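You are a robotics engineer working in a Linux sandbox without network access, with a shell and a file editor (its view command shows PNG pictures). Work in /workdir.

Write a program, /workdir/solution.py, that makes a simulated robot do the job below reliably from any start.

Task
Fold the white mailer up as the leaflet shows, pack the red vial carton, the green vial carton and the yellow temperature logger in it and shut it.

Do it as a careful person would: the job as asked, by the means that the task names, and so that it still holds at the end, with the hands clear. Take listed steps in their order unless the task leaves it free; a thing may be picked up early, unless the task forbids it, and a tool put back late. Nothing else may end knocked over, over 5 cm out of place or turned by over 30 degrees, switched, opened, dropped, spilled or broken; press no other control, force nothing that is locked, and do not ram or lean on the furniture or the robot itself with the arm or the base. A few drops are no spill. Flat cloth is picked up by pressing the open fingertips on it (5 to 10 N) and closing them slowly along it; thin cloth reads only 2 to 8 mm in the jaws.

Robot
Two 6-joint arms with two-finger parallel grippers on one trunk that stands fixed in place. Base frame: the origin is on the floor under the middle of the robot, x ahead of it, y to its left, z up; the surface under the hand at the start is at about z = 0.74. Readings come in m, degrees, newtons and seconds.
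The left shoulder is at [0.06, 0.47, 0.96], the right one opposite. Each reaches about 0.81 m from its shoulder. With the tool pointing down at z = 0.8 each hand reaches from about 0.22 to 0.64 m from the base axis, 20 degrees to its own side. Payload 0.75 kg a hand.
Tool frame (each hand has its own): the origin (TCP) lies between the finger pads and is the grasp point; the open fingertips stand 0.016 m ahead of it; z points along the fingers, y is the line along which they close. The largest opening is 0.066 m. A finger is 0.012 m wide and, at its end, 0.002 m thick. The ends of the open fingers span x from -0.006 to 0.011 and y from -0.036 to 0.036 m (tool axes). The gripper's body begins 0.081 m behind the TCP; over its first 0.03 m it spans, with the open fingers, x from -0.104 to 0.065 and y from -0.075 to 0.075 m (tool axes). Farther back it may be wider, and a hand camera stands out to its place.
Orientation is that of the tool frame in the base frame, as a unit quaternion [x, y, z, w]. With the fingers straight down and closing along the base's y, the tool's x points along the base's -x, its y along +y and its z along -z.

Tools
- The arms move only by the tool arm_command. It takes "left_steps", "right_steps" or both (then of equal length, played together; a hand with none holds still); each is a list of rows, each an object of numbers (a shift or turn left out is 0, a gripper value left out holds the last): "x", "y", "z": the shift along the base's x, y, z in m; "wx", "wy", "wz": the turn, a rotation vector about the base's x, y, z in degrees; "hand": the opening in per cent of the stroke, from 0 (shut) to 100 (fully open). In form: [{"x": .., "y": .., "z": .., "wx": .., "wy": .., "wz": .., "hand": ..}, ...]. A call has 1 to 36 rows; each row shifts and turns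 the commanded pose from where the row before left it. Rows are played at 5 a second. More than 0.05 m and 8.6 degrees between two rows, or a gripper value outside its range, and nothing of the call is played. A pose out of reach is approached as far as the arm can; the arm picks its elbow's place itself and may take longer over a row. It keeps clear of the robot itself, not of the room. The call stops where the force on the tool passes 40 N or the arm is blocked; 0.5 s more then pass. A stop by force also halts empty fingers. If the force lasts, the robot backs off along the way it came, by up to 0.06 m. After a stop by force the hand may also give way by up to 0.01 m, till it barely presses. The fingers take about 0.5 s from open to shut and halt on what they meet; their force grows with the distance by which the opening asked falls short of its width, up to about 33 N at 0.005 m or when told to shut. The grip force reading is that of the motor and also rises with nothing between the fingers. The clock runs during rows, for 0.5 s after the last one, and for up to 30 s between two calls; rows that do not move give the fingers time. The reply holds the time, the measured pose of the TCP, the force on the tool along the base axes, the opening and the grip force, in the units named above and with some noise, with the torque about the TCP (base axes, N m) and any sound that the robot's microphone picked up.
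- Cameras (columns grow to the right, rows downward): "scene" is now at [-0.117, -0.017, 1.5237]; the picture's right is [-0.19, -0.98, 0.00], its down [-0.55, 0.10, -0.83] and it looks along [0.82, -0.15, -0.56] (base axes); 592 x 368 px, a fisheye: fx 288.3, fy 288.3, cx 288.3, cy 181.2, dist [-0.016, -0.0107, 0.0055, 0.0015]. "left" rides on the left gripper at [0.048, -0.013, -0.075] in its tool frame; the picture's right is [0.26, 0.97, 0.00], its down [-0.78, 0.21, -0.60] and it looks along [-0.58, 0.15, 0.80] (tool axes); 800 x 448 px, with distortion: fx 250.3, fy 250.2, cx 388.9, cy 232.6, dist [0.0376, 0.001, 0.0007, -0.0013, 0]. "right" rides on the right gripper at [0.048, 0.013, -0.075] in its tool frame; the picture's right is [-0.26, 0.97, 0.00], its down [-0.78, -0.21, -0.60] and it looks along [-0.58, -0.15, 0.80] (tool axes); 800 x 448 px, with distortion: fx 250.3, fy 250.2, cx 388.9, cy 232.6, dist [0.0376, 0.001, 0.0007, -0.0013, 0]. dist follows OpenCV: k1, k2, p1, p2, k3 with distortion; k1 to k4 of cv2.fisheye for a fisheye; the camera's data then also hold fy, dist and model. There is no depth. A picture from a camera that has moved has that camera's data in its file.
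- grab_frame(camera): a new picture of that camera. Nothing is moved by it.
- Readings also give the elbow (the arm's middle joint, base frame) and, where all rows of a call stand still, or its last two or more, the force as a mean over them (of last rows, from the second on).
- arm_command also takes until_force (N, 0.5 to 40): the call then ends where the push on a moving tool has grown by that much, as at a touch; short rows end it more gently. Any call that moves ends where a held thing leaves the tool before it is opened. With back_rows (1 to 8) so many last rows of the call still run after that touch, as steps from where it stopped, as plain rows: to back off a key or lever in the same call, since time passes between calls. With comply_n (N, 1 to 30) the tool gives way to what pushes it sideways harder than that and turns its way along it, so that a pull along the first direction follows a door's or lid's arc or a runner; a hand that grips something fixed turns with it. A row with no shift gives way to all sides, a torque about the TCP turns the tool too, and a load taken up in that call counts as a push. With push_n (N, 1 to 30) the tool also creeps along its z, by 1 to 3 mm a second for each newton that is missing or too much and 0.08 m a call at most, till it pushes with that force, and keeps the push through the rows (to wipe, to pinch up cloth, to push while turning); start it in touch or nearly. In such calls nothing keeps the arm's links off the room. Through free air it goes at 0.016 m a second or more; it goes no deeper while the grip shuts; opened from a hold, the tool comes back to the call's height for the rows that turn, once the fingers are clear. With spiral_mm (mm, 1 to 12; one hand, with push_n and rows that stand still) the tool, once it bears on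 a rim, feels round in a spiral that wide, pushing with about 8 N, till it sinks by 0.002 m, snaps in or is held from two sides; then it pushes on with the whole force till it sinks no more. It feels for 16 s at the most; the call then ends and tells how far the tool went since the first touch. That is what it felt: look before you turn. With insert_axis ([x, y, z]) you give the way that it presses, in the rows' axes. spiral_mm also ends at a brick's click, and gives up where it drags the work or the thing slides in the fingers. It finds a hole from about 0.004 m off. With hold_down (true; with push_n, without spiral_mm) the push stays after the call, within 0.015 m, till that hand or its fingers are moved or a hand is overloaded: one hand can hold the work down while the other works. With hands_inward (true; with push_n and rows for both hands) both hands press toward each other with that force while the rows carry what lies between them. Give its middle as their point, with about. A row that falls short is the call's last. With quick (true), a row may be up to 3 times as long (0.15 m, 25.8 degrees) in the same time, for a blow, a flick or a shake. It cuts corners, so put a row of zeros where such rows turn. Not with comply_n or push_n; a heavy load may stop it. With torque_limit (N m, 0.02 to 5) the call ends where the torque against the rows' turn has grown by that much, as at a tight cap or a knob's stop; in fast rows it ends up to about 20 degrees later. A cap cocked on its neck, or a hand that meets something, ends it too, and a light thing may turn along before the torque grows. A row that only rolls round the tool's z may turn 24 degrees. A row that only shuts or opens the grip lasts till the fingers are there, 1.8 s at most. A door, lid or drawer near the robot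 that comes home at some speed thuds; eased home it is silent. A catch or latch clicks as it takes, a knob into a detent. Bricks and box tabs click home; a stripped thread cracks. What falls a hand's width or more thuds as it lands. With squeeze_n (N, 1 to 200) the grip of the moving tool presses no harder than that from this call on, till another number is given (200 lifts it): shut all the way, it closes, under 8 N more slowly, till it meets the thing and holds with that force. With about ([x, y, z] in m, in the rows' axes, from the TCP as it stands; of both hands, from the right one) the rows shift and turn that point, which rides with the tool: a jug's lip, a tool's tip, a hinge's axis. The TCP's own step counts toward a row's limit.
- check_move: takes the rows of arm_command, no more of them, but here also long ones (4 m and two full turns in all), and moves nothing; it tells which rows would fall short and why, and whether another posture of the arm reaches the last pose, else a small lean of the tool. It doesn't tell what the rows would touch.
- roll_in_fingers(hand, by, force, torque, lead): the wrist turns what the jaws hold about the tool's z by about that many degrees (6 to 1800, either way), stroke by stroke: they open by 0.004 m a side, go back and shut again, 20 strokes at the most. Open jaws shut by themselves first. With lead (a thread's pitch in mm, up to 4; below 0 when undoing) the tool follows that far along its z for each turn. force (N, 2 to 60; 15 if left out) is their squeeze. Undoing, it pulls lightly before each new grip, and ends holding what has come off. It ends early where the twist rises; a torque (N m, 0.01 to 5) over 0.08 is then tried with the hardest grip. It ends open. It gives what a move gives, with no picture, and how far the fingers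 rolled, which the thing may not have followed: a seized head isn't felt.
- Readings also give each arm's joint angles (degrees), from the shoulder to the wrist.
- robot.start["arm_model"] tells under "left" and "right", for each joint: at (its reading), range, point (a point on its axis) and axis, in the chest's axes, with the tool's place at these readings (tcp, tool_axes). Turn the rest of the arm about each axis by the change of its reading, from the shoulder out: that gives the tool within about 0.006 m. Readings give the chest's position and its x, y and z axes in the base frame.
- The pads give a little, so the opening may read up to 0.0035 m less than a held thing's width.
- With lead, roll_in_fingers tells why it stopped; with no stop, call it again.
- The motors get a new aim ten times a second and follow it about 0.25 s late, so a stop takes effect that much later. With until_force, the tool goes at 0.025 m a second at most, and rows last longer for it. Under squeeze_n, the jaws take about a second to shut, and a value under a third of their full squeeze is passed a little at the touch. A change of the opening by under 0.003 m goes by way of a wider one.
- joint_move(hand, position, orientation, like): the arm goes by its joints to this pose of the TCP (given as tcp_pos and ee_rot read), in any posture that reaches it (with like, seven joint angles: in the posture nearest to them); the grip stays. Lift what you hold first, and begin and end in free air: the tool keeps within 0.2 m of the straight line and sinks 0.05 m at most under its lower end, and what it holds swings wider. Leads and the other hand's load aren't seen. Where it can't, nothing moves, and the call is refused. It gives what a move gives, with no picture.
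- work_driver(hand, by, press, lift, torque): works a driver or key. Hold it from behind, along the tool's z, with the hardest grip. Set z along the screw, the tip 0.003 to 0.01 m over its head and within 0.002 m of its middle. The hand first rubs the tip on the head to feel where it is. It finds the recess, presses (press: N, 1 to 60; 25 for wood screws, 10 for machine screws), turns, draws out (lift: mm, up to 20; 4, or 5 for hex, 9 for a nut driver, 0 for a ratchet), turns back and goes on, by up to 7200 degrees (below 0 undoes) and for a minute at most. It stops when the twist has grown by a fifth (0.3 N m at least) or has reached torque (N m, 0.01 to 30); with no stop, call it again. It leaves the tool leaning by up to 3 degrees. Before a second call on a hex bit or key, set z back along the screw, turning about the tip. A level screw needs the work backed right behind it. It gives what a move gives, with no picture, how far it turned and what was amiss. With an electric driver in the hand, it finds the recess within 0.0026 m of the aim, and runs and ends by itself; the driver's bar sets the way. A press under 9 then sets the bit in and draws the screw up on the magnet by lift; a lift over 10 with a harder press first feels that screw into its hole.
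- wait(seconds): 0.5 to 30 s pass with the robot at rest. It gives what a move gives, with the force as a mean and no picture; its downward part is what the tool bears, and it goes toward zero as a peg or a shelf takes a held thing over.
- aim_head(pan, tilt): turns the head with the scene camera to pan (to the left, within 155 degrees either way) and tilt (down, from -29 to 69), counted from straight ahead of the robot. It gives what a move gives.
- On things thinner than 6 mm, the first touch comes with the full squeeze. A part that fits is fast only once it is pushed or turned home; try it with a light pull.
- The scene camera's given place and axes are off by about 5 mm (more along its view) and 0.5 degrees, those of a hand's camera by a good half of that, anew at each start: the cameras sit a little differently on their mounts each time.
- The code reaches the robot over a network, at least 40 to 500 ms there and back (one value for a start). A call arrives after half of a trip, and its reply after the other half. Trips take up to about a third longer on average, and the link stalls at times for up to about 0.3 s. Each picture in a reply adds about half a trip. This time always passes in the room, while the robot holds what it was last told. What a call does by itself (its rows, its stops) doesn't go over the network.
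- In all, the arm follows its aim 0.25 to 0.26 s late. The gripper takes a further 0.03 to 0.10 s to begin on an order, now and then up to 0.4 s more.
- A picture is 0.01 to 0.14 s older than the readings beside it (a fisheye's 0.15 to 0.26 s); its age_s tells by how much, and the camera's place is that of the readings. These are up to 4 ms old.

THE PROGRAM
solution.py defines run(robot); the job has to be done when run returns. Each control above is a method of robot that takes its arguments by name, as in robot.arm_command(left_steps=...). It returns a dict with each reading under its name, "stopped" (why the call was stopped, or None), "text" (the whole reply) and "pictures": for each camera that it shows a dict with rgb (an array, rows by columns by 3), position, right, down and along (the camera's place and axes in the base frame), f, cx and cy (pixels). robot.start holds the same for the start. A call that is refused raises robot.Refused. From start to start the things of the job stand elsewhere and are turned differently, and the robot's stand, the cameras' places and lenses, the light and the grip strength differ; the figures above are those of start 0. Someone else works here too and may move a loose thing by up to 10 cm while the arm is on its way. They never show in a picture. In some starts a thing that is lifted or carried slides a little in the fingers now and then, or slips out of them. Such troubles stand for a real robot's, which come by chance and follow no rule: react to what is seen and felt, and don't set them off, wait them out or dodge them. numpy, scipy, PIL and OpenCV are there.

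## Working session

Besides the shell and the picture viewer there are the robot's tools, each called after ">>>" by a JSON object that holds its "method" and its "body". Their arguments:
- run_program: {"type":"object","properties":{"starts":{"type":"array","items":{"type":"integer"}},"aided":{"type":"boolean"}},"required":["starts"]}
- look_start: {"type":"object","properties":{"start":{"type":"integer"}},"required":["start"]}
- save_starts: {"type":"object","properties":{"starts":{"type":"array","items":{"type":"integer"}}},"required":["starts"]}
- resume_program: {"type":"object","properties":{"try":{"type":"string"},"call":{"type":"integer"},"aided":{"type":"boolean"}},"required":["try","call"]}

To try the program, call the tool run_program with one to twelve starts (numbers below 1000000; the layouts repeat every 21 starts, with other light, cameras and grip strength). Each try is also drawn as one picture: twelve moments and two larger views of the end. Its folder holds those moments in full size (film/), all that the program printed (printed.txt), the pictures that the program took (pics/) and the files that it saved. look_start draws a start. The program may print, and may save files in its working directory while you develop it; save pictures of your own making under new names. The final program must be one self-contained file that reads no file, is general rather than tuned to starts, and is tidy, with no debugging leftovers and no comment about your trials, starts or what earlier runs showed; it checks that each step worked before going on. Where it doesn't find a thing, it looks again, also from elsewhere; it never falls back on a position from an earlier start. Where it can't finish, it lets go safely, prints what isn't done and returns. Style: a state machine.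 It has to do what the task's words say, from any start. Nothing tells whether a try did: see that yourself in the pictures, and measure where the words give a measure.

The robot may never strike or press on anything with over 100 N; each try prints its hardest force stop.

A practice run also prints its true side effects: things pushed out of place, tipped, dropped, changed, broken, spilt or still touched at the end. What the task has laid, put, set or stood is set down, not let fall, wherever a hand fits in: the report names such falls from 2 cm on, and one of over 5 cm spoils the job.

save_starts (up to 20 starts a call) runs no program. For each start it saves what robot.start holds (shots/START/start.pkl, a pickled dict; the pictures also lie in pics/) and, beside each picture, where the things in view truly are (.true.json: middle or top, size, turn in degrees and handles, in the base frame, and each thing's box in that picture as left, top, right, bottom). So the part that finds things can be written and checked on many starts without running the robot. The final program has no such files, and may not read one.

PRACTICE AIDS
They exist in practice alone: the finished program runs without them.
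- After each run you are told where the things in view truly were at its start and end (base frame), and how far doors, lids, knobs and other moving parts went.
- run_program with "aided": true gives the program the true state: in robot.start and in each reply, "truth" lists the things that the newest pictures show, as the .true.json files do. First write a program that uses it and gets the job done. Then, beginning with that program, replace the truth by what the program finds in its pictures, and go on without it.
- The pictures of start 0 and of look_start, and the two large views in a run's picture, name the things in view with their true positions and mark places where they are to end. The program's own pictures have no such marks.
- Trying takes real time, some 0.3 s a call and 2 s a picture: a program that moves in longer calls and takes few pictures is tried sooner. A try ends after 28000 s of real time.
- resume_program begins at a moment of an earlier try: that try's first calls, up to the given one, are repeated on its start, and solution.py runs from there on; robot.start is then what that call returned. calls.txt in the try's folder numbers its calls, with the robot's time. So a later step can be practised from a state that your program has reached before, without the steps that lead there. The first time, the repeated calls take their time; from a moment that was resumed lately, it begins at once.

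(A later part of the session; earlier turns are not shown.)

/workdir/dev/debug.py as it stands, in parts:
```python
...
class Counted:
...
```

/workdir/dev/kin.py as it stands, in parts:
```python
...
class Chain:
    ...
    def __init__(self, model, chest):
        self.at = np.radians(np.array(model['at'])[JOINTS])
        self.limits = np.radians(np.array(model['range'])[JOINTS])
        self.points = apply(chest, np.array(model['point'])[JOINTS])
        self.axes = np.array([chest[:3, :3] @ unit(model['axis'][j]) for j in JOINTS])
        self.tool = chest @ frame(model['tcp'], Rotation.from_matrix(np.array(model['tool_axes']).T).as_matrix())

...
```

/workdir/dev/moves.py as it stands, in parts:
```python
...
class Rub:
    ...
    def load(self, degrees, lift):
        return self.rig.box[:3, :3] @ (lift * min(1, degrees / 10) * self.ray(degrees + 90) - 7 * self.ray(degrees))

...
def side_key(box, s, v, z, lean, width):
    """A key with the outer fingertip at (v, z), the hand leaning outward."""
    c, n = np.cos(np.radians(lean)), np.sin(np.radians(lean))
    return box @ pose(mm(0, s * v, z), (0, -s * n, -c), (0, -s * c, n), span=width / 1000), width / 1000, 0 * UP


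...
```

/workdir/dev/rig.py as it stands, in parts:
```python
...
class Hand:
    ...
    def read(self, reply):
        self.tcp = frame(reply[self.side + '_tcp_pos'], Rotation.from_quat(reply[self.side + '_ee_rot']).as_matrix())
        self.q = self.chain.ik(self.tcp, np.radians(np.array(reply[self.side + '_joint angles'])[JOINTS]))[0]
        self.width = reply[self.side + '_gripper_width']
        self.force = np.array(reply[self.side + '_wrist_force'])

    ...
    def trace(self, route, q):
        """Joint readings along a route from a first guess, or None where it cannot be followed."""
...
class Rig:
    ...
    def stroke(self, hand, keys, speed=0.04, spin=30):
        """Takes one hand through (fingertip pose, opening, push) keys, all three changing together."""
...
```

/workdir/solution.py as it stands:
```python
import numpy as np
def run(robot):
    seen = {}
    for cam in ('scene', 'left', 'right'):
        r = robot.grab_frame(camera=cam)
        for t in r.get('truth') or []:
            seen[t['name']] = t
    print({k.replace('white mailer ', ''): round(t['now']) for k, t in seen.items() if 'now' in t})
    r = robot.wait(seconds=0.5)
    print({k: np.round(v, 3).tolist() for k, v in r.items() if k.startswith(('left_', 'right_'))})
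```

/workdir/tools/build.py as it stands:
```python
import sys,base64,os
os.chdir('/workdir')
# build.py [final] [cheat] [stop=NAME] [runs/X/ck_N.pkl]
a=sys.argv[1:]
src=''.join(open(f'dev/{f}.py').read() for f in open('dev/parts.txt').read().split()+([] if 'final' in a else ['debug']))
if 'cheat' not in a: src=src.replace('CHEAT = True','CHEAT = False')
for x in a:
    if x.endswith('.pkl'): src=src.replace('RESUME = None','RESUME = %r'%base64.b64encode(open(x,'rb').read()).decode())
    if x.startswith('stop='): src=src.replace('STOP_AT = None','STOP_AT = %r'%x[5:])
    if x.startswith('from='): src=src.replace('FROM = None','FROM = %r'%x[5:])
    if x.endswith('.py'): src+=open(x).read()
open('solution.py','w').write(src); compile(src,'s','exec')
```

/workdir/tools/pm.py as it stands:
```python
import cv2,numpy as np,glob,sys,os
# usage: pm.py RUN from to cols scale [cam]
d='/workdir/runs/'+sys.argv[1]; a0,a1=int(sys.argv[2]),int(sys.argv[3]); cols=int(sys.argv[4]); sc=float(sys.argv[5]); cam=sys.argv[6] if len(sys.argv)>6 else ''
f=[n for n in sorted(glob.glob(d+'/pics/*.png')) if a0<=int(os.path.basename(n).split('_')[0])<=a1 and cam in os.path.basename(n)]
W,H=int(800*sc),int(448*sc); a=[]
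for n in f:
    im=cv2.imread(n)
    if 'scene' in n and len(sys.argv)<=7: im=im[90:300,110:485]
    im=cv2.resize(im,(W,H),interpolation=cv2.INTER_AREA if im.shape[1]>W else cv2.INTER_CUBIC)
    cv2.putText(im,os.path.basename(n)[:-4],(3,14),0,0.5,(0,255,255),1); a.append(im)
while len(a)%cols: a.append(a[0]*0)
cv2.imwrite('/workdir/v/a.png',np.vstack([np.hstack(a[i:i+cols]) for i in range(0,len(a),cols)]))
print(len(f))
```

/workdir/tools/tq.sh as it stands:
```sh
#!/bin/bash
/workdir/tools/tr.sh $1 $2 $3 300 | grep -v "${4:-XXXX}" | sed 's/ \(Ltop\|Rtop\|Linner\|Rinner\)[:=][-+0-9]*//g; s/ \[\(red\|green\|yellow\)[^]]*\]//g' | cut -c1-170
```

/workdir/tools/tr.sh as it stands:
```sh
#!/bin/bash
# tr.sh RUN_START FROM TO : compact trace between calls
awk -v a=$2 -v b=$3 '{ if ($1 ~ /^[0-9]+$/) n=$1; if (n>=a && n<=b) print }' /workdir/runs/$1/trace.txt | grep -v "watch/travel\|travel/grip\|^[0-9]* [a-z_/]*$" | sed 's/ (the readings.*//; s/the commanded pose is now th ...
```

```bash
cd /workdir; bash tools/tq.sh 108_start115 258 310 "watch\|back_off" | cut -c1-150; echo; bash tools/tq.sh 108_start109 62 100 "watch\|travel" | cut -c1-150; echo; bash tools/tr.sh 108_start114 115 129 300| cut -c1-190
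```

```text
258 come/travel L -88,132,91 off -57,-152,-109 F -7,10,2 w65.9 R -82,-37,6 off 1,1,1 F 4,9,7 w30.0
259 raise_wall/rub_ear L -86,114,15 off -2,1,-0 F -6,10,4 w65.9
260 rub_ear/settle L -84,112,15 off 0,-1,-0 F -6,10,4 w65.9
261 rub_ear/touch_down L -83,110,7 off 1,-3,1 F -0,0,5 w65.9
262 rub_ear/touch_down L -83,110,6 off 1,-3,3 F -3,4,10 w66.0
263 raise_wall/rub_ear L -86,94,26 off -2,15,-11 F -6,22,3 w66.0 R -80,-42,6 off 3,-4,1 F 2,-1,14 w30.5 [white 353,-39,2,-95,0] Lfe=27
264 raise_wall/rub_ear L -85,116,29 off -1,0,-3 F 8,-12,-6 w65.9 Lfe=8
265 raise_wall/rub_ear L -85,112,17 off -1,-1,2 F -5,8,5 w65.9
266 rub_ear/settle L -84,115,13 off -0,2,-3 F -6,10,3 w65.9
267 rub_ear/touch_down L -84,115,6 off -0,2,1 F -6,11,8 w66.0
269 raise_wall/rub_ear L -85,85,31 off -1,6,-6 F -6,14,3 w66.0 R -80,-42,6 off 3,-4,1 F 1,-2,12 w30.5 Lfe=44
270 raise_wall/rub_ear L -84,115,27 off 0,-0,-5 F 8,-12,-7 w65.9 Lfe=19
271 raise_wall/rub_ear L -86,128,89 off -2,2,-6 F -2,2,-8 w65.9
  #18 q0.95 box 359,-42,-5 moved 1,-5,1 Lfe=21 ERR 6,-1,-0.1 
274 pinch_ear/travel L -92,168,92 off -9,35,-4 F 8,-7,-7 w65.9
275 raise_wall/pinch_ear L -88,129,29 off 0,2,-0 F -9,14,12 w65.9
276 pinch_ear/settle L -86,126,28 off 2,-1,-0 F -7,16,16 w65.9
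<277> raise_wall/pinch_ear stopped in row 3 (left hand): the force on the tool passed its limit at 46 N
277 raise_wall/pinch_ear L -84,125,28 off 4,28,-8 F -2,4,6 w65.7
!! stopped in row 3 (left hand): the force on the tool passed its limit at 46 N
== front wall @277 t343
  #19 q0.96 box 358,-42,-5 moved -1,-1,-0 front=1 back=86 lid=-48 tuck=0 Lfe=19 Lbe=-37 Louter=1 Lwing=3 Rfe=3 Rbe=-37 Router=2 Rwing=0 ERR 6,-2,-0.2 
294 lower/travel R -76,-55,82 off -103,233,-119 F -7,-9,2 w29.9
295 hold/lower R -82,-35,12 off 0,-0,-1 F -4,-7,4 w29.9
296 lower/settle L -27,290,207 off -2,0,-2 F -2,-0,3 w66.0 R -82,-34,12 off -0,1,-1 F 5,7,-4 w29.9
297 hold/touch_down R -83,-34,4 off -1,1,-2 F -2,-4,4 w29.9
299 hold/touch_down R -82,-33,3 off -0,2,4 F -6,-11,13 w29.9
300 hold/bear_down R -82,-34,6 off -0,1,1 F 6,11,8 w30.1
  #20 q0.96 box 358,-41,-5 moved 1,1,0  ERR 6,-1,0.0 
303 pinch_ear/travel L -93,171,170 off -68,-118,-39 F 2,-0,-6 w66.0 R -83,-35,6 off -0,1,1 F 6,10,8 w30.1
304 pinch_ear/travel L -88,167,105 off 5,-4,-64 F 3,-1,4 w66.0
305 raise_wall/pinch_ear L -88,128,28 off 0,1,-1 F -6,7,6 w66.0
306 pinch_ear/settle L -88,126,28 off 0,-1,-1 F -2,3,-6 w66.0
307 raise_wall/pinch_ear L -89,99,31 off -1,2,-4 F -2,4,-9 w66.1
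308 raise_wall/pinch_ear L -102,95,14 off 1,1,-0 F 3,-2,4 w27.7 R -83,-35,7 off -1,1,2 F 4,8,8 w29.9 Lfe=29
309 raise_wall/pinch_ear L -102,97,8 off 1,1,-1 F -0,-2,6 w6.1 Lfe=34
310 pinch/grip L -102,95,9 off 1,-1,1 F -2,-1,4 w2.0 Lfe=42

  #3 q0.96 box 334,-38,-14 moved 3,2,-4  ERR 0,1,0.1 
  #4 item red v sure=True moved 0 ERR -1,1,0
71 pick_up/descend L -72,287,41 off 1,1,0 F 1,-3,5 w52.0
72 descend/settle L -74,286,39 off -0,1,-1 F -5,6,2 w52.0
73 descend/settle L -73,284,40 off 0,-2,-0 F 8,-6,-5 w52.0
74 pick_up/descend L -71,289,29 off 1,1,-0 F 1,-2,5 w52.0
75 pick_up/descend L -71,290,24 off 1,0,-0 F 1,-3,4 w52.0
76 pick_up/descend L -71,291,18 off 1,-0,-1 F 1,-2,5 w52.0
77 pick_up/grip L -71,292,17 off 1,1,-2 F 0,0,3 w0.4
!! the red vial carton is not held properly
== back wall @77 t93
78 back_off/resume L -71,292,16 off 0,-0,-0 F 0,-1,1 w0.4
80 back_off/grip L -72,292,17 off -1,0,-0 F -4,5,-1 w14.0
81 recover/back_off L -75,274,86 off -1,-1,-1 F 0,1,-7 w14.0
82 recover/back_off L -76,273,114 off -1,-1,-3 F -0,1,-7 w14.0 R 66,-285,204 off 0,-0,0 F 0,1,-2 w66.1
  #5 q0.95 box 333,-38,-14 moved -0,-0,0 front=1 back=1 lid=-1 tuck=0 Lfe=2 Lbe=2 Louter=2 Lwing=1 Rfe=2 Rbe=2 Router=2 Rwing=0 ERR -0,1,0.2 
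  #6 item red v sure=True moved 2 ERR -0,0,-0
94 pick_up/descend L -139,313,41 off 2,-1,1 F 0,-3,6 w52.4
95 descend/settle L -141,315,39 off -0,1,-1 F 2,-1,5 w52.4
96 descend/settle L -140,314,42 off 1,-0,1 F 0,2,-8 w52.4
97 pick_up/descend L -139,317,29 off 2,1,0 F 1,-3,6 w52.4
98 pick_up/descend L -139,318,24 off 1,-0,-0 F 0,-1,4 w52.4
99 pick_up/descend L -139,319,19 off 1,-0,0 F 0,-1,6 w52.4
100 pick_up/grip L -139,321,18 off 0,1,-1 F 2,-4,5 w30.6

  #7 q0.97 box 335,-43,-12 moved -0,-0,0  ERR 3,3,0.2 
121 pick_up/travel L -63,284,208 off -1,-1,-2 F -1,-1,3 w65.9 R 191,-290,74 off 134,-10,-128 F -11,-2,2 w56.0
  #8 item yello sure=True moved 5 ERR 4,4,1
123 pick_up/descend R 190,-284,30 off 0,1,-0 F 3,-1,4 w56.0 [yellow 490,-315,9,-72,0]
124 pick_up/descend R 187,-282,17 off -1,-0,-1 F -1,-1,4 w56.0
125 pick_up/descend R 187,-281,13 off 0,0,-1 F 1,-0,4 w56.2
126 pick_up/descend R 188,-280,9 off 1,-0,0 F 3,1,4 w56.0 [yellow 491,-313,9,-69,0]
127 pick_up/grip R 186,-279,6 off -1,0,-3 F -5,-2,4 w0.0
!! the yellow temperature logger is not held properly
== back wall @127 t142
128 back_off/resume L -64,284,207 off -1,0,-1 F -1,0,-3 w65.9
129 back_off/resume L -64,284,207 off -1,0,-1 F -1,0,-3 w65.9 R 185,-280,6 off -0,-1,-0 F -7,-1,-0 w0.0
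```

```bash
cd /workdir; for s in 105 106 107 108 109 110 111 112 113 114 115 116; do echo "-- $s"; cut -c1-130 runs/107_start$s/printed.txt; done; grep -n "STIFFNESS\s*=\|^LEAD" dev/*.py
```

```text
-- 105
front wall: stopped in row 5 (left hand): the force on the tool passed its limit at 40 N
front wall: stopped in row 4 (left hand): the force on the tool passed its limit at 40 N
front wall: stopped in row 4 (left hand): the force on the tool passed its limit at 43 N
front wall: stopped in row 5 (left hand): the force on the tool passed its limit at 40 N
front wall: stopped in row 4 (left hand): the force on the tool passed its limit at 44 N
not done: front wall, left ears, right ears, right side, left side, set sides, right wing, left wing, red carton, green carton, lo
-- 106
-- 107
back wall: the yellow temperature logger is not held properly
-- 108
shut: the left arm did not arrive
-- 109
back wall: stopped in row 4 (right hand): the force on the tool passed its limit at 40 N
back wall: stopped in row 4 (right hand): the force on the tool passed its limit at 40 N
back wall: the fingers do not get round the red vial carton
left side: stopped in row 6 (right hand): the force on the tool passed its limit at 40 N
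-- 110
front wall: stopped in row 5 (left hand): the force on the tool passed its limit at 40 N
front wall: stopped in row 5 (left hand): the force on the tool passed its limit at 40 N
left ears: the left back ear panel stands at 59 degrees
-- 111
back wall: stopped in row 4 (left hand): the force on the tool passed its limit at 40 N
logger: the right hand cannot reach the yellow temperature logger
logger: the right hand cannot reach the yellow temperature logger
logger: the right hand cannot reach the yellow temperature logger
logger: the right hand cannot reach the yellow temperature logger
logger: the right hand cannot reach the yellow temperature logger
not done: logger, shut
-- 112
front wall: stopped in row 4 (left hand): the force on the tool passed its limit at 40 N
-- 113
back wall: the yellow temperature logger is not held properly
logger: stopped in row 16 (right hand): the held thing left the tool
-- 114
left side: stopped in row 4 (right hand): the force on the tool passed its limit at 40 N
left side: stopped in row 9 (left hand): the force on the tool passed its limit at 40 N
recover: the left arm did not arrive
recover: the mailer is not where and how it should be
recover: the mailer is not where and how it should be
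not done: left side, set sides, right wing, left wing, red carton, green carton, logger, shut
-- 115
right side: stopped in row 3 (right hand): the force on the tool passed its limit at 40 N
right side: stopped in row 3 (right hand): the force on the tool passed its limit at 40 N
right side: stopped in row 7 (right hand): the force on the tool passed its limit at 40 N
red carton: the red vial carton is not held properly
-- 116
back wall: the red vial carton is not held properly
back wall: the red vial carton is not held properly
back wall: the red vial carton is not held properly
back wall: the red vial carton is not held properly
back wall: the red vial carton is not held properly
not done: back wall, lid back, front wall, left ears, right ears, right side, left side, set sides, right wing, left wing, red car
dev/rig.py:9:LEAD = np.radians([[-0.2, -1.85, -0.65, -0.2, -0.35, -0.3], [0.2, 0.0, 0.05, 0.3, 0.3, 0.3]])
dev/rig.py:10:STIFFNESS = np.array([130.0, 170, 230, 15, 45, 12])      # of the joints, N m/rad
```

```bash
cd /workdir; awk '{printf "%s:%s ", $1, substr($4,1,1)} END{print ""}' runs/107_start105/calls.txt | cut -c1-3000 | tr ' ' '\n' | sed -n '195,330p' | tr '\n' ' '; echo; tail -3 runs/107_start105/calls.txt; ls runs/107_start105/film; ls runs/107_start105/pics | grep png | tail -32 | tr '\n' ' '
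```

```text
195:a 196:a 197:a 198:a 199:a 200:a 201:a 202:a 203:j 204:j 205:a 206:j 207:a 208:g 209:g 210:g 211:a 212:j 213:j 214:j 215:a 216:a 217:a 218:a 219:a 220:a 221:g 222:g 223:a 224:j 225:j 226:a 227:a 228:a 229:a 230:a 231:a 232:a 233:a 234:a 235:j 236:j 237:a 238:j 239:a 240:g 241:g 242:g 243:a 244:j 245:a 246:a 247:a 248:a 249:a 250:a 251:g 252:g 253:j 254:a 255:a 256:a 257:a 258:a 259:a 260:a 261:a 262:a 263:a 264:a 265:a 266:a 267:g 268:g 269:j 270:a 271:a 272:a 273:j 274:j 275:a 276:a 277:a 278:a 279:a 280:a 281:j 282:j 283:j 284:a 285:g 286:g 287:g 288:a 289:j 290:a 291:a 292:a 293:a 294:a 295:g 296:g 297:j 298:a 299:a 300:j 301:j 302:a 303:a 304:a 305:a 306:a 307:a 308:j 309:j 310:j 311:a 312:g 313:g 314:g 315:a 316:j 317:a 318:a 319:a 320:a 321:a 322:a 323:g 324:g 325:j 326:j 327:a 328:a 329:a 330:j 
393 583.7 s arm_command
394 585.9 s arm_command
395 587.1 s arm_command
00_0s.png
01_36s.png
02_66s.png
03_108s.png
04_150s.png
05_211s.png
06_271s.png
07_361s.png
08_403s.png
09_452s.png
10_500s.png
11_587s.png
240_scene.png 241_left.png 242_right.png 254_scene.png 255_left.png 274_scene.png 275_left.png 276_right.png 285_scene.png 286_left.png 302_scene.png 303_left.png 321_scene.png 322_left.png 323_right.png 331_scene.png 332_left.png 349_scene.png 350_left.png 351_right.png 360_scene.png 361_left.png 380_scene.png 381_left.png 382_right.png 391_scene.png 392_left.png 409_scene.png 410_left.png 411_right.png 419_scene.png 420_left.png 
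```

```bash
cd /workdir; cat > tools/seq.py <<'E'
import sys
L=[l.split() for l in open(f'/workdir/runs/{sys.argv[1]}/calls.txt') if l[0].isdigit()]
a,b=int(sys.argv[2]),int(sys.argv[3]); last=0; out=[]
for l in L:
    n,t=int(l[0]),float(l[1])
    if a<=n<=b: out.append(f"{n}{l[3][0]}{t-last:.1f}" if l[3][0]!='g' else f'{n}G')
    last=t
print(len(L),' '.join(out))
E
python3 tools/seq.py 107_start114 470 640; python3 tools/seq.py 108_start114 485 560; bash tools/tq.sh 108_start114 500 545 "watch\|travel" | cut -c1-130; ls runs/107_start114/film
```

```text
593 470G 471j1.7 472a4.1 473a2.1 474a2.0 475a1.4 476a1.0 477a1.0 478a1.0 479a0.9 480a0.8 481a1.2 482a1.4 483j2.1 484a1.1 485G 486G 487a1.6 488a1.1 489a0.8 490a2.0 491j2.1 492a1.1 493G 494G 495G 496a1.4 497j2.0 498j1.3 499a1.7 500a1.0 501a1.0 502a1.4 503G 504G 505j2.2 506a1.4 507a1.0 508a1.0 509a0.8 510a2.5 511a1.4 512G 513G 514j2.8 515j1.0 516a1.2 517a3.6 518a2.8 519G 520G 521j1.6 522a4.0 523a2.0 524a2.0 525a1.3 526j0.7 527j0.8 528a1.2 529a2.0 530a1.0 531a1.2 532a2.0 533a1.0 534j2.2 535a1.2 536j1.3 537j2.0 538a1.2 539G 540G 541G 542a4.3 543j2.1 544j1.0 545a1.6 546a1.0 547a1.4 548G 549G 550j2.2 551j1.2 552a2.6 553a1.6 554a2.5 555a1.4 556a1.0 557a1.0 558a0.9 559a1.0 560a1.0 561a0.8 562a1.4 563a2.3 564j0.8 565j0.8 566a1.1 567a2.1 568a0.9 569a3.4 570a2.0 571a1.0 572j1.3 573j0.8 574j0.8 575a1.2 576a2.1 577a1.0 578a1.0 579a2.0 580a1.0 581j1.4 582j1.4 583j1.9 584G 585G 586G 587j15.7 588j0.8 589G 590G 591G 592j16.4 593j0.8
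552 485G 486j1.7 487a4.0 488a2.2 489a2.3 490a1.6 491a1.0 492a1.0 493a1.0 494a0.9 495a0.9 496a1.1 497a1.4 498j2.1 499a1.2 500G 501G 502a1.9 503a1.4 504a0.8 505a1.9 506j2.1 507a1.2 508G 509G 510G 511a1.5 512j1.5 513j2.3 514a1.6 515a1.0 516a1.2 517a1.4 518G 519G 520j2.3 521a1.4 522a0.9 523a1.0 524a0.8 525a0.8 526a2.4 527a1.5 528G 529G 530j3.0 531j1.1 532a1.1 533a1.0 534a3.6 535a2.8 536G 537G 538j1.9 539a4.2 540a2.7 541a2.0 542a1.4 543a1.0 544a1.0 545a0.9 546a0.8 547a1.2 548a1.4 549j2.2 550a1.2 551G 552G
502 release/leave_inside L 1,40,5 off 1,2,-2 F 11,-13,-2 w40.0
503 leave_inside/grip L -0,41,5 off 0,3,-2 F 0,0,-3 w30.0 R 12,-290,200 off -1,-0,2 F 8,-2,-4 w65.9
505 leave_inside/let_go L -2,66,115 off -1,3,-10 F 1,-3,-5 w30.0
  #38 q0.94 box 386,-39,-2 moved -0,1,0  ERR 5,2,0.4 
514 stand_inside/lower L -13,289,199 off -1,1,1 F 6,-1,-2 w66.1 R -1,-39,18 off -1,-1,-2 F 0,-1,4 w39.9
515 lower/settle R -0,-39,18 off -0,-1,-2 F -9,-10,4 w39.9
516 take_hold/stand_inside R 1,-36,10 off 1,2,0 F -1,-1,5 w39.9
517 stand_inside/bear_down R -2,-40,1 off -2,-2,-4 F 1,-0,21 w40.2
  #39 q0.94 box 385,-38,-2 moved -0,1,-0  ERR 4,4,0.5 
521 raise_flap/rub_side L -0,197,15 off -0,-1,-1 F -6,4,4 w66.1
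522 rub_side/settle L -0,198,15 off -0,-0,-1 F 1,-1,-5 w66.1
523 rub_side/touch_down L 1,198,6 off 1,-1,0 F -1,0,4 w66.1
524 rub_side/touch_down L 1,198,5 off 1,-1,2 F -1,1,11 w66.1
526 raise_flap/rub_side L -4,152,88 off -4,1,-8 F -2,2,-8 w66.1 R -1,-41,1 off -2,-2,-4 F -0,-1,23 w40.2 Louter=25
527 raise_flap/rub_side L -0,194,64 off -0,1,-3 F 11,-10,-3 w66.1 Louter=5
  #40 q0.92 box 385,-37,-2 moved -0,0,0 Louter=6 ERR 4,4,0.4 
532 raise_flap/lift_side L -1,224,39 off -1,1,-2 F -9,3,6 w66.1
533 lift_side/settle L 0,222,40 off 0,-1,-1 F -8,2,5 w66.1
534 raise_flap/lift_side L -1,96,93 off -1,1,-2 F -4,5,-2 w65.9 Louter=68
535 raise_flap/lift_side L 2,240,69 off 2,0,-1 F 3,-2,4 w0.0 Louter=30
  #41 q0.72 box 385,-38,-2 moved -0,-1,-0 Louter=31 ERR 4,4,0.2 
539 lock_side/roll_side L -1,101,79 off -1,4,-3 F -9,9,5 w0.0 R -1,-41,1 off -2,-2,-4 F -0,-1,22 w40.2 Louter=83
540 lock_side/roll_side L -1,77,44 off -1,-0,-1 F -6,6,4 w45.4 Louter=88
541 lock_side/roll_side L 2,78,17 off 2,-1,5 F -13,20,12 w34.7 R -1,-41,1 off -2,-2,-4 F 0,-3,21 w40.4
542 lock_side/roll_side L 3,90,19 off 3,-2,1 F 9,-12,1 w8.9 R -1,-42,1 off -1,-2,-4 F -0,-2,24 w40.4 Louter=90
543 roll_side/grip L 3,90,19 off 3,-2,1 F 7,-10,-1 w8.6
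<545> lock_side/roll_side heard: click, click
545 lock_side/roll_side
00_0s.png
01_55s.png
02_118s.png
03_166s.png
04_270s.png
05_366s.png
06_441s.png
07_553s.png
08_631s.png
09_663s.png
10_741s.png
11_787s.png
```

>>> {"method": "resume_program", "body": {"try": "107_start114", "call": 524, "aided": true}}

```text
start 114: the program ran to its end; ended at 673 s after 4 calls; force stops 0; side effects: mailer is still touched; mailer left inner is still touched; picture: runs/110_start114/film.png
truly, at the start (base frame, m): white mailer middle [0.328, -0.036, 0.741], turned -112.0 degrees; red vial carton middle [0.37, 0.25, 0.756], turned -116.0 degrees; white mailer inside top [0.332, -0.037, 0.743], turned -112.0 degrees; green vial carton middle [0.484, 0.282, 0.756], turned -93.0 degrees; yellow temperature logger middle [0.452, -0.354, 0.749], turned -72.0 degrees; white mailer left front ear middle [0.294, 0.101, 0.741], turned to -0.0 degrees (shut 90.0, open 0.0); white mailer left wall top middle [0.389, 0.112, 0.741], turned to 0.0 degrees (shut 90.0, open 0.0); white mailer left outer wall middle [0.376, 0.08, 0.741], turned to -0.0 degrees (shut 90.0, open 0.0); white mailer left inner wall middle [0.402, 0.144, 0.741], turned to 0.0 degrees (shut 90.0, open 0.0); white mailer left back ear middle [0.449, 0.037, 0.741], turned to 0.0 degrees (shut 90.0, open 0.0); white mailer front wall middle [0.25, -0.003, 0.741], turned to 0.0 degrees (shut 90.0, open 0.0); white mailer right outer wall middle [0.281, -0.151, 0.741], turned to -0.0 degrees (shut 90.0, open 0.0); white mailer right back ear middle [0.363, -0.173, 0.741], turned to 0.0 degrees (shut 90.0, open 0.0); white mailer back wall middle [0.408, -0.069, 0.741], turned to -0.0 degrees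 (shut 90.0, open 0.0); white mailer right wall top middle [0.267, -0.184, 0.741], turned to 0.0 degrees (shut 90.0, open 0.0); white mailer right inner wall middle [0.254, -0.215, 0.741], turned to 0.0 degrees (shut 90.0, open 0.0)
truly, at the end (base frame, m): white mailer middle [0.378, -0.043, 0.741], turned -93.0 degrees; red vial carton middle [0.275, 0.321, 0.756], turned -90.0 degrees; white mailer inside top [0.382, -0.043, 0.743], turned -93.0 degrees; yellow temperature logger middle [0.509, -0.403, 0.749], turned -91.0 degrees; white mailer left inner wall middle [0.383, 0.032, 0.775], turned to 60.3 degrees (shut 90.0, open 0.0); white mailer left outer wall middle [0.384, 0.05, 0.773], turned to 89.0 degrees (shut 90.0, open 0.0); white mailer left wall top middle [0.384, 0.047, 0.804], turned to 98.0 degrees (shut 90.0, open 0.0); white mailer right inner wall middle [0.373, -0.129, 0.775], turned to 99.5 degrees (shut 90.0, open 0.0); white mailer right outer wall middle [0.373, -0.137, 0.773], turned to 89.6 degrees (shut 90.0, open 0.0); white mailer right wall top middle [0.373, -0.133, 0.805], turned to 79.8 degrees (shut 90.0, open 0.0); white mailer front wall middle [0.325, -0.04, 0.773], turned to 91.1 degrees (shut 90.0, open 0.0); white mailer back wall middle [0.434, -0.046, 0.773], turned to 87.6 degrees (shut 90.0, open 0.0); white mailer left lid wing middle [0.479, 0.056, 0.84], turned to 4.6 degrees (shut 90.0, open 0.0); white mailer lid middle [0.474, -0.049, 0.839], turned to -46.6 degrees (shut 90.0, open 0.0); white mailer right lid wing middle [0.468, -0.154, 0.839], turned to 1.1 degrees (shut 90.0, open 0.0); white mailer tuck flap middle [0.535, -0.052, 0.891], turned to -1.0 degrees (shut 90.0, open 0.0)
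truly, parts that move: white mailer left front ear turns from 90 (shut) to 0 (open) degrees: -0 at the start, -77.5 to 172 on the way, 89.4 at the end; white mailer left wall top turns from 90 (shut) to 0 (open) degrees: 0 at the start, -0.1 to 98.1 on the way, 98 at the end; white mailer left outer wall turns from 90 (shut) to 0 (open) degrees: -0 at the start, -0.1 to 89 on the way, 89 at the end; white mailer left inner wall turns from 90 (shut) to 0 (open) degrees: 0 at the start, 0 to 60.3 on the way, 60.3 at the end; white mailer left back ear turns from 90 (shut) to 0 (open) degrees: 0 at the start, -74.8 to 172 on the way, 89.7 at the end; white mailer front wall turns from 90 (shut) to 0 (open) degrees: 0 at the start, 0 to 163 on the way, 91.1 at the end; white mailer right outer wall turns from 90 (shut) to 0 (open) degrees: -0 at the start, -2.6 to 90.3 on the way, 89.6 at the end; white mailer right back ear turns from 90 (shut) to 0 (open) degrees: 0 at the start, -74.8 to 172 on the way, 89.5 at the end
{'left inner wall': 60, 'left outer wall': 89, 'left back ear': 90, 'left front ear': 89, 'left wall top': 98, 'right inner wall': 100, 'right outer wall': 90, 'right back ear': 90, 'right wall top': 80, 'front wall': 91, 'back wall': 88, 'left lid wing': 5, 'lid': -47, 'right lid wing': 1, 'tuck flap': -1}
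{'left_tcp_pos': [0.386, 0.036, 0.764], 'left_ee_rot': [0.001, 1.0, 0.03, -0.008], 'left_wrist_force': [-9.0, 13.3, 4.9], 'left_mean force': [-9.01, 14.1, 5.16], 'left_ft_torque': [-0.1, 0.2, 0.0], 'left_gripper_width': 0.034, 'left_grasp_force': 0.7, 'left_joint angles': [53.6, 54.9, 0.0, 58.8, -1.3, 69.7, 53.9], 'left_elbow': [0.226, 0.246, 1.086], 'right_tcp_pos': [0.375, -0.089, 0.758], 'right_ee_rot': [0.701, 0.703, 0.088, -0.075], 'right_wrist_force': [-1.4, -1.4, 24.2], 'right_mean force': [-2.0, -2.89, 24.55], 'right_ft_torque': [0.23, 0.34, -0.09], 'right_gripper_width': 0.04, 'right_grasp_force': 0.0, 'right_joint angles': [47.1, 39.3, 0.0, 93.1, 13.5, 37.8, 126.9], 'right_elbow': [0.22, -0.296, 1.153]}
```

```bash
cd /workdir; cat > tools/p3.py <<'E'
import cv2,glob,numpy as np,sys
d=sorted(glob.glob('/workdir/runs/*'),key=lambda s:int(s.split('/')[-1].split('_')[0]))[-1]
f=sorted(glob.glob(d+'/pics/*.png'))[-3:]
im=[cv2.imread(n) for n in f]
s=cv2.resize(im[0][130:275,190:450],(800,448),interpolation=cv2.INTER_CUBIC)
cv2.imwrite('/workdir/v/a.png',cv2.resize(np.vstack([np.hstack([s,im[1]]),np.hstack([im[2],cv2.resize(im[0],(800,448))])]),None,fx=.85,fy=.85,interpolation=cv2.INTER_AREA))
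print(d)
E
python3 tools/p3.py
```

```text
/workdir/runs/110_start114
```

View /workdir/v/a.png

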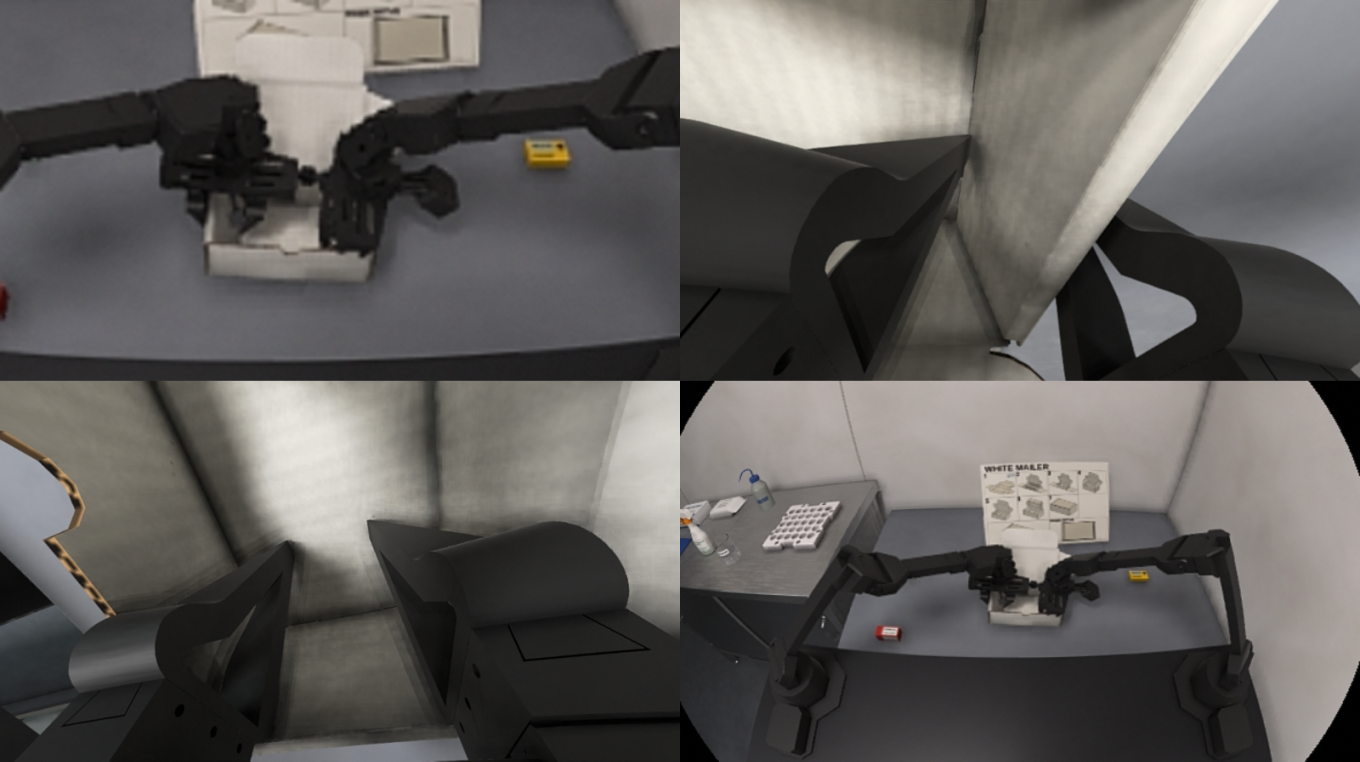

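```bash
cd /workdir; cat > t/sq.py <<'E'
def run(robot):
    c = Counted(robot); c.where = ''
    rig = Rig.__new__(Rig); rig.robot = c
    start = dict(robot.start, pictures={s: robot.grab_frame(camera=s)['pictures'][s] for s in ('left', 'right')})
    start['arm_model'] = ARM; c.start = start
    Rig.__init__(rig, c)
    L, R = rig.left, rig.right
    rig.box = L.tip @ inv(side_key(np.eye(4), 1, 98, 14, -4, 38)[0])
    L.opening = 0.038
    def show(w):
        print(w, 'L', I(L.tcp[:3, 3] * 1e3), 'F', I(L.force), f'w{L.width*1e3:.1f}', 'R', I(R.tcp[:3, 3] * 1e3), 'F', I(R.force), {short(NAMES[n]): round(t['now']) for n, t in TRUTH.items() if n in NAMES and 'now' in t and n.startswith('left') and 'wall' in n}, np.round(TRUTH.get('white mailer', {}).get('centre', 0), 4))
    show('start')
    for key in [(98, 14, -4, 29), (97.8, 15, -4, 24), (97.6, 16, -4, 19), (97.5, 17, -4, 14), (95, 17.5, -4, 7), (92, 18, -4, 0)]:
        try: rig.stroke(L, [side_key(rig.box, 1, *key)])
        except Trouble as t: print(t); show(key); break
        show(key)
    for s in ('scene', 'left', 'right'): robot.grab_frame(camera=s)
E
python3 - <<'E'
import pickle
a=pickle.load(open('/workdir/runs/108_start114/log.pkl','rb'))['arm']
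s=open('/workdir/t/sq.py').read()
open('/workdir/t/sq.py','w').write(f'ARM = {a!r}\n'+s)
E
python3 tools/build.py t/sq.py
```

```text
(no output)
```

>>> {"method": "resume_program", "body": {"try": "107_start114", "call": 524, "aided": true}}

```text
start 114: the program ran to its end; ended at 683 s after 17 calls; force stops 0; side effects: mailer is still touched; mailer left side is still touched; mailer left inner is still touched; picture: runs/111_start114/film.png
truly, at the start (base frame, m): white mailer middle [0.328, -0.036, 0.741], turned -112.0 degrees; red vial carton middle [0.37, 0.25, 0.756], turned -116.0 degrees; white mailer inside top [0.332, -0.037, 0.743], turned -112.0 degrees; green vial carton middle [0.484, 0.282, 0.756], turned -93.0 degrees; yellow temperature logger middle [0.452, -0.354, 0.749], turned -72.0 degrees; white mailer left front ear middle [0.294, 0.101, 0.741], turned to -0.0 degrees (shut 90.0, open 0.0); white mailer left wall top middle [0.389, 0.112, 0.741], turned to 0.0 degrees (shut 90.0, open 0.0); white mailer left outer wall middle [0.376, 0.08, 0.741], turned to -0.0 degrees (shut 90.0, open 0.0); white mailer left inner wall middle [0.402, 0.144, 0.741], turned to 0.0 degrees (shut 90.0, open 0.0); white mailer left back ear middle [0.449, 0.037, 0.741], turned to 0.0 degrees (shut 90.0, open 0.0); white mailer front wall middle [0.25, -0.003, 0.741], turned to 0.0 degrees (shut 90.0, open 0.0); white mailer right outer wall middle [0.281, -0.151, 0.741], turned to -0.0 degrees (shut 90.0, open 0.0); white mailer right back ear middle [0.363, -0.173, 0.741], turned to 0.0 degrees (shut 90.0, open 0.0); white mailer back wall middle [0.408, -0.069, 0.741], turned to -0.0 degrees (shut 90.0, open 0.0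); white mailer right wall top middle [0.267, -0.184, 0.741], turned to 0.0 degrees (shut 90.0, open 0.0); white mailer right inner wall middle [0.254, -0.215, 0.741], turned to 0.0 degrees (shut 90.0, open 0.0)
truly, at the end (base frame, m): white mailer middle [0.379, -0.042, 0.742], turned -94.0 degrees; red vial carton middle [0.275, 0.321, 0.756], turned -90.0 degrees; white mailer inside top [0.383, -0.042, 0.743], turned -94.0 degrees; green vial carton middle [0.514, 0.32, 0.756], turned -91.0 degrees; yellow temperature logger middle [0.509, -0.403, 0.749], turned -91.0 degrees; white mailer left outer wall middle [0.385, 0.052, 0.773], turned to 90.0 degrees (shut 90.0, open 0.0); white mailer left inner wall middle [0.384, 0.045, 0.776], turned to 109.9 degrees (shut 90.0, open 0.0); white mailer left wall top middle [0.385, 0.048, 0.806], turned to 70.2 degrees (shut 90.0, open 0.0); white mailer right inner wall middle [0.373, -0.128, 0.775], turned to 99.5 degrees (shut 90.0, open 0.0); white mailer right outer wall middle [0.373, -0.135, 0.773], turned to 89.6 degrees (shut 90.0, open 0.0); white mailer right wall top middle [0.373, -0.132, 0.805], turned to 79.8 degrees (shut 90.0, open 0.0); white mailer front wall middle [0.325, -0.038, 0.773], turned to 91.1 degrees (shut 90.0, open 0.0); white mailer back wall middle [0.434, -0.045, 0.773], turned to 87.6 degrees (shut 90.0, open 0.0); white mailer left lid wing middle [0.48, 0.057, 0.841], turned to 4.6 degrees (shut 90.0, open 0.0); white mailer lid middle [0.475, -0.048, 0.839], turned to -46.2 degrees (shut 90.0, open 0.0); white mailer right lid wing middle [0.468, -0.153, 0.84], turned to 1.1 degrees (shut 90.0, open 0.0)
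truly, parts that move: white mailer left front ear turns from 90 (shut) to 0 (open) degrees: -0 at the start, -0 to -0 on the way, -0 at the end; white mailer left wall top turns from 90 (shut) to 0 (open) degrees: 0 at the start, 0 to 98.1 on the way, 70.2 at the end; white mailer left outer wall turns from 90 (shut) to 0 (open) degrees: -0 at the start, -0 to 90 on the way, 90 at the end; white mailer left inner wall turns from 90 (shut) to 0 (open) degrees: 0 at the start, 0 to 109.9 on the way, 109.9 at the end; white mailer left back ear turns from 90 (shut) to 0 (open) degrees: 0 at the start, 0 to 0 on the way, 0 at the end; white mailer front wall turns from 90 (shut) to 0 (open) degrees: 0 at the start, 0 to 91.1 on the way, 91.1 at the end; white mailer right outer wall turns from 90 (shut) to 0 (open) degrees: -0 at the start, -0 to 89.7 on the way, 89.6 at the end; white mailer right back ear turns from 90 (shut) to 0 (open) degrees: 0 at the start, 0 to 0 on the way, 0 at the end
start L 386,35,770 F -14,23,9 w34.6 R 375,-89,758 F -2,-3,24 {} 0
(98, 14, -4, 29) L 387,37,763 F 10,-17,-2 w30.1 R 375,-89,758 F -1,-2,25 {'Linner': 63, 'Louter': 89, 'Ltop': 98} [ 0.4 -0.   0.7]
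(97.8, 15, -4, 24) L 388,40,763 F -6,7,0 w26.9 R 375,-89,758 F 2,1,5 {'Linner': 85, 'Louter': 89, 'Ltop': 81} [ 0.4 -0.   0.7]
(97.6, 16, -4, 19) L 388,44,769 F 12,-17,-2 w19.7 R 376,-88,758 F 2,2,6 {'Linner': 92, 'Louter': 89, 'Ltop': 78} [ 0.4 -0.   0.7]
(97.5, 17, -4, 14) L 387,47,768 F 12,-15,-4 w14.3 R 376,-88,758 F -1,1,6 {'Linner': 107, 'Louter': 90, 'Ltop': 70} [ 0.4 -0.   0.7]
(95, 17.5, -4, 7) L 387,48,768 F 13,-19,0 w8.9 R 376,-88,758 F 0,2,7 {'Linner': 110, 'Louter': 90, 'Ltop': 70} [ 0.4 -0.   0.7]
(92, 18, -4, 0) L 387,48,768 F 9,-14,-1 w8.9 R 376,-88,758 F 0,2,8 {'Linner': 110, 'Louter': 90, 'Ltop': 70} [ 0.4 -0.   0.7]
```

```bash
cd /workdir; python3 tools/p3.py
```

```text
/workdir/runs/111_start114
```

View /workdir/v/a.png

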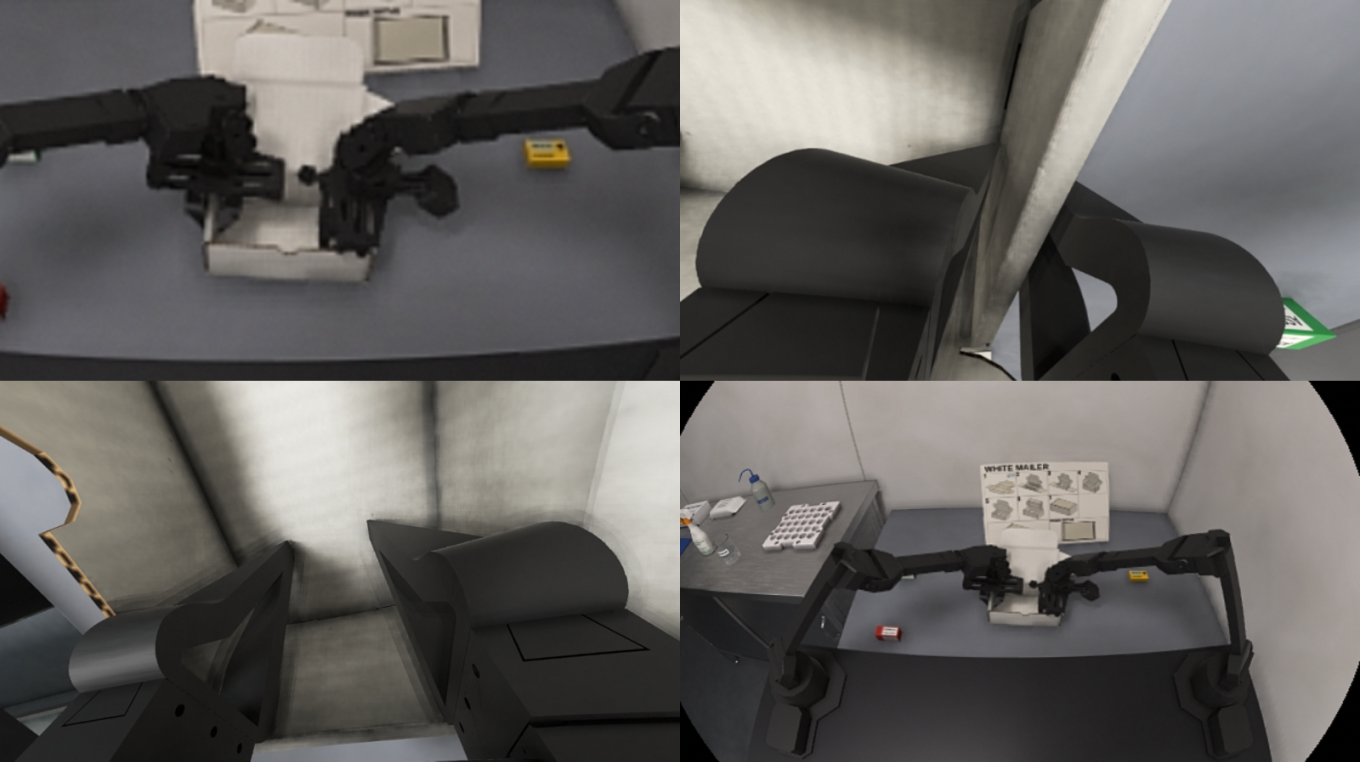

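```bash
cd /workdir; sed -n '/^def gripper_balls/,/^class Hand/p' dev/rig.py; sed -n '/^BODY\|^GRIPPER\|^FINGER/,+6p' dev/rig.py | head -30
python3 - <<'E'
import glob,re
for f in sorted(glob.glob('/workdir/runs/*/trace.txt'),key=lambda s:int(s.split('/')[-2].split('_')[0])):
    if int(f.split('/')[-2].split('_')[0])<102: continue
    k=0
    for l in open(f):
        if l.startswith('  #'): k=0; continue
        if re.match(r'\d+ lock_side/roll_side',l):
            k+=1
            if k==3: print(f.split('/')[-2],l.split()[0],' '.join(x[0] for x in re.findall(r'(([LR]) \S+ off (\S+) F (\S+))',l)))
E
```

```text
def gripper_balls(tcp, width):
    finger = FINGER_BALLS + (0, width / 2, 0, 0)
    balls = np.vstack([finger, finger * (1, -1, 1, 1), PALM_BALLS])
    return apply(tcp, balls[:, :3]), balls[:, 3]


def aim(p, along, closing):
    """Fingertip pose: at p, the fingers pointing along a direction and closing along (about) another."""
    z = unit(along)
    y = unit(np.asarray(closing, float) - z * np.dot(closing, z))
    return frame(p, np.array([cross(y, z), y, z]).T)


def pose(p, along, closing, camera=(-1, 0, 0.3), span=0.0):
    """Fingertip pose with the camera on the side nearest to a direction.

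    With span (the jaws' opening), p is the end of one pad and the other lies that far along closing."""
    T = aim(p, along, closing) @ shift(0, span / 2, 0)
    return T if T[:3, 0] @ camera > 0 else T @ turn(UP, 180)


def percent(width):
    return float(np.clip(100 * width / STROKE, 0, 100))


class Hand:
FINGER_BALLS = np.array([(3, 1, 11, 6), (2, 5, -5, 11), (1, 9, -22, 16), (-1, 13, -45, 22), (-2, 14, -66, 26)]) / 1000
PALM_BALLS = np.array([(-8, y, -94, 30) for y in (-56, -28, 0, 28, 56)] + [(48, 0, -90, 36), (-80, 0, -120, 42)]
                      + [(0, 0, z, 42) for z in (-130, -170, -210)]) / 1000
DECK = np.array([(-0.3, -0.6, 0.78), (0.165, 0.6, 0.92)])      # the robot's own base, as a box
# Boxes that the arms keep out of: the base, the bench on the left and the wall on the right.
SOLIDS = np.array([DECK, [(0.26, 0.435, 0.5), (1, 1, 0.905)], [(-1, -1, 0), (1, -0.61, 2)]])

102_start76 451 R 1,-78,14 off 1,1,1 F -9,-9,6
102_start76 504 L 8,77,29 off 8,-2,16 F -13,24,19 R -1,-28,3 off -0,-2,-2 F 0,-3,26
102_start72 472 R -1,-77,13 off -1,2,-0 F -6,-7,5
102_start72 523 L 8,77,29 off 8,-2,17 F -14,25,18 R -0,-28,3 off -1,-1,-2 F -1,-4,23
102_start77 427 L -2,39,4 off -2,0,-1 F -1,3,22 R 2,-79,16 off 2,1,3 F -11,-17,11
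102_start77 479 L 7,77,29 off 7,-2,16 F -12,22,18 R 0,-28,3 off 2,-1,-2 F -4,-6,16
102_start82 497 L -1,39,1 off -1,0,-4 F -1,2,21 R 2,-79,16 off 2,0,3 F -11,-16,11
102_start82 551 L 6,77,27 off 6,-2,14 F -15,26,18 R -1,-27,5 off 1,0,0 F -2,-7,19
102_start69 511 R -1,-77,12 off -1,2,-0 F -7,-8,4
102_start69 562 L 7,77,29 off 7,-2,16 F -14,25,18 R -0,-27,3 off -1,-1,-2 F -1,-3,24
102_start75 485 R -1,-77,12 off -1,2,-0 F -8,-9,5
102_start75 538 L 6,77,27 off 6,-2,15 F -13,23,17 R -2,-29,-1 off -2,-3,-6 F -1,-2,20
102_start74 473 R -1,-77,11 off -1,2,-1 F -6,-7,5
102_start74 536 L 7,77,31 off 7,-2,18 F -14,26,20 R -0,-26,5 off -1,-1,-0 F -1,-2,20
102_start71 481 L -3,40,1 off -2,1,-4 F -3,6,22 R 3,-79,17 off 3,-0,4 F -6,-12,11
102_start71 531 L 7,79,28 off 7,-0,15 F -13,23,19 R -2,-30,0 off -2,-3,-5 F -1,-2,22
102_start80 482 R 0,-78,14 off 0,1,1 F -6,-7,6
102_start80 535 L 8,82,22 off 8,3,9 F -12,24,15 R 1,-29,2 off 2,-3,-3 F -1,-4,23
102_start70 476 R -0,-78,11 off -0,1,-2 F -6,-6,4
102_start70 528 L 8,81,24 off 8,2,11 F -11,25,17 R -1,-31,3 off 0,-4,-2 F -5,-5,24
104_start74 536 L 1,79,17 off 1,-1,5 F -12,19,9
108_start116 453 R -1,-79,12 off -1,-0,-1 F -7,-8,5
108_start116 507 L -2,77,11 off -2,-2,-1 F -10,12,4
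108_start114 489 L 1,41,5 off 1,2,-0 F -6,8,25 R 4,-79,17 off 4,0,4 F -8,-15,11
108_start114 541 L 2,78,17 off 2,-1,5 F -13,20,12 R -1,-41,1 off -2,-2,-4 F 0,-3,21
108_start109 495 R 7,-73,60 off 7,6,48 F 2,-1,11
108_start109 524 L -2,39,4 off -1,2,-1 F -2,4,2 R 5,-73,57 off 5,6,45 F 5,3,6
108_start109 554 L -2,40,4 off -2,2,-1 F -0,1,4 R 3,-60,67 off 3,19,54 F 7,11,5
108_start109 581 L -3,38,4 off -2,-0,-1 F -3,2,27 R 2,-78,16 off 2,1,3 F -1,-6,10
108_start109 660 L 0,76,16 off 0,-3,3 F -9,14,9 R -2,-40,4 off -1,0,-1 F -2,-6,21
108_start115 486 R 0,-77,16 off 0,2,3 F -14,-17,11
108_start115 538 L -2,78,11 off -2,-1,-2 F -11,16,4
108_start105 448 L -2,38,4 off -1,-1,-1 F 0,2,21 R 2,-78,17 off 2,1,4 F -9,-15,12
108_start105 500 L -0,77,13 off -0,-2,1 F -11,15,5
```

```bash
cd /workdir; ls runs/107_start114/pics | grep png | tail -14 | tr '\n' ' '; python3 tools/pm.py 107_start114 575 635 3 0.55
```

```text
549_left.png 555_scene.png 556_left.png 575_scene.png 576_left.png 577_right.png 584_scene.png 585_left.png 621_scene.png 622_left.png 623_right.png 626_scene.png 627_left.png 628_right.png 11
```

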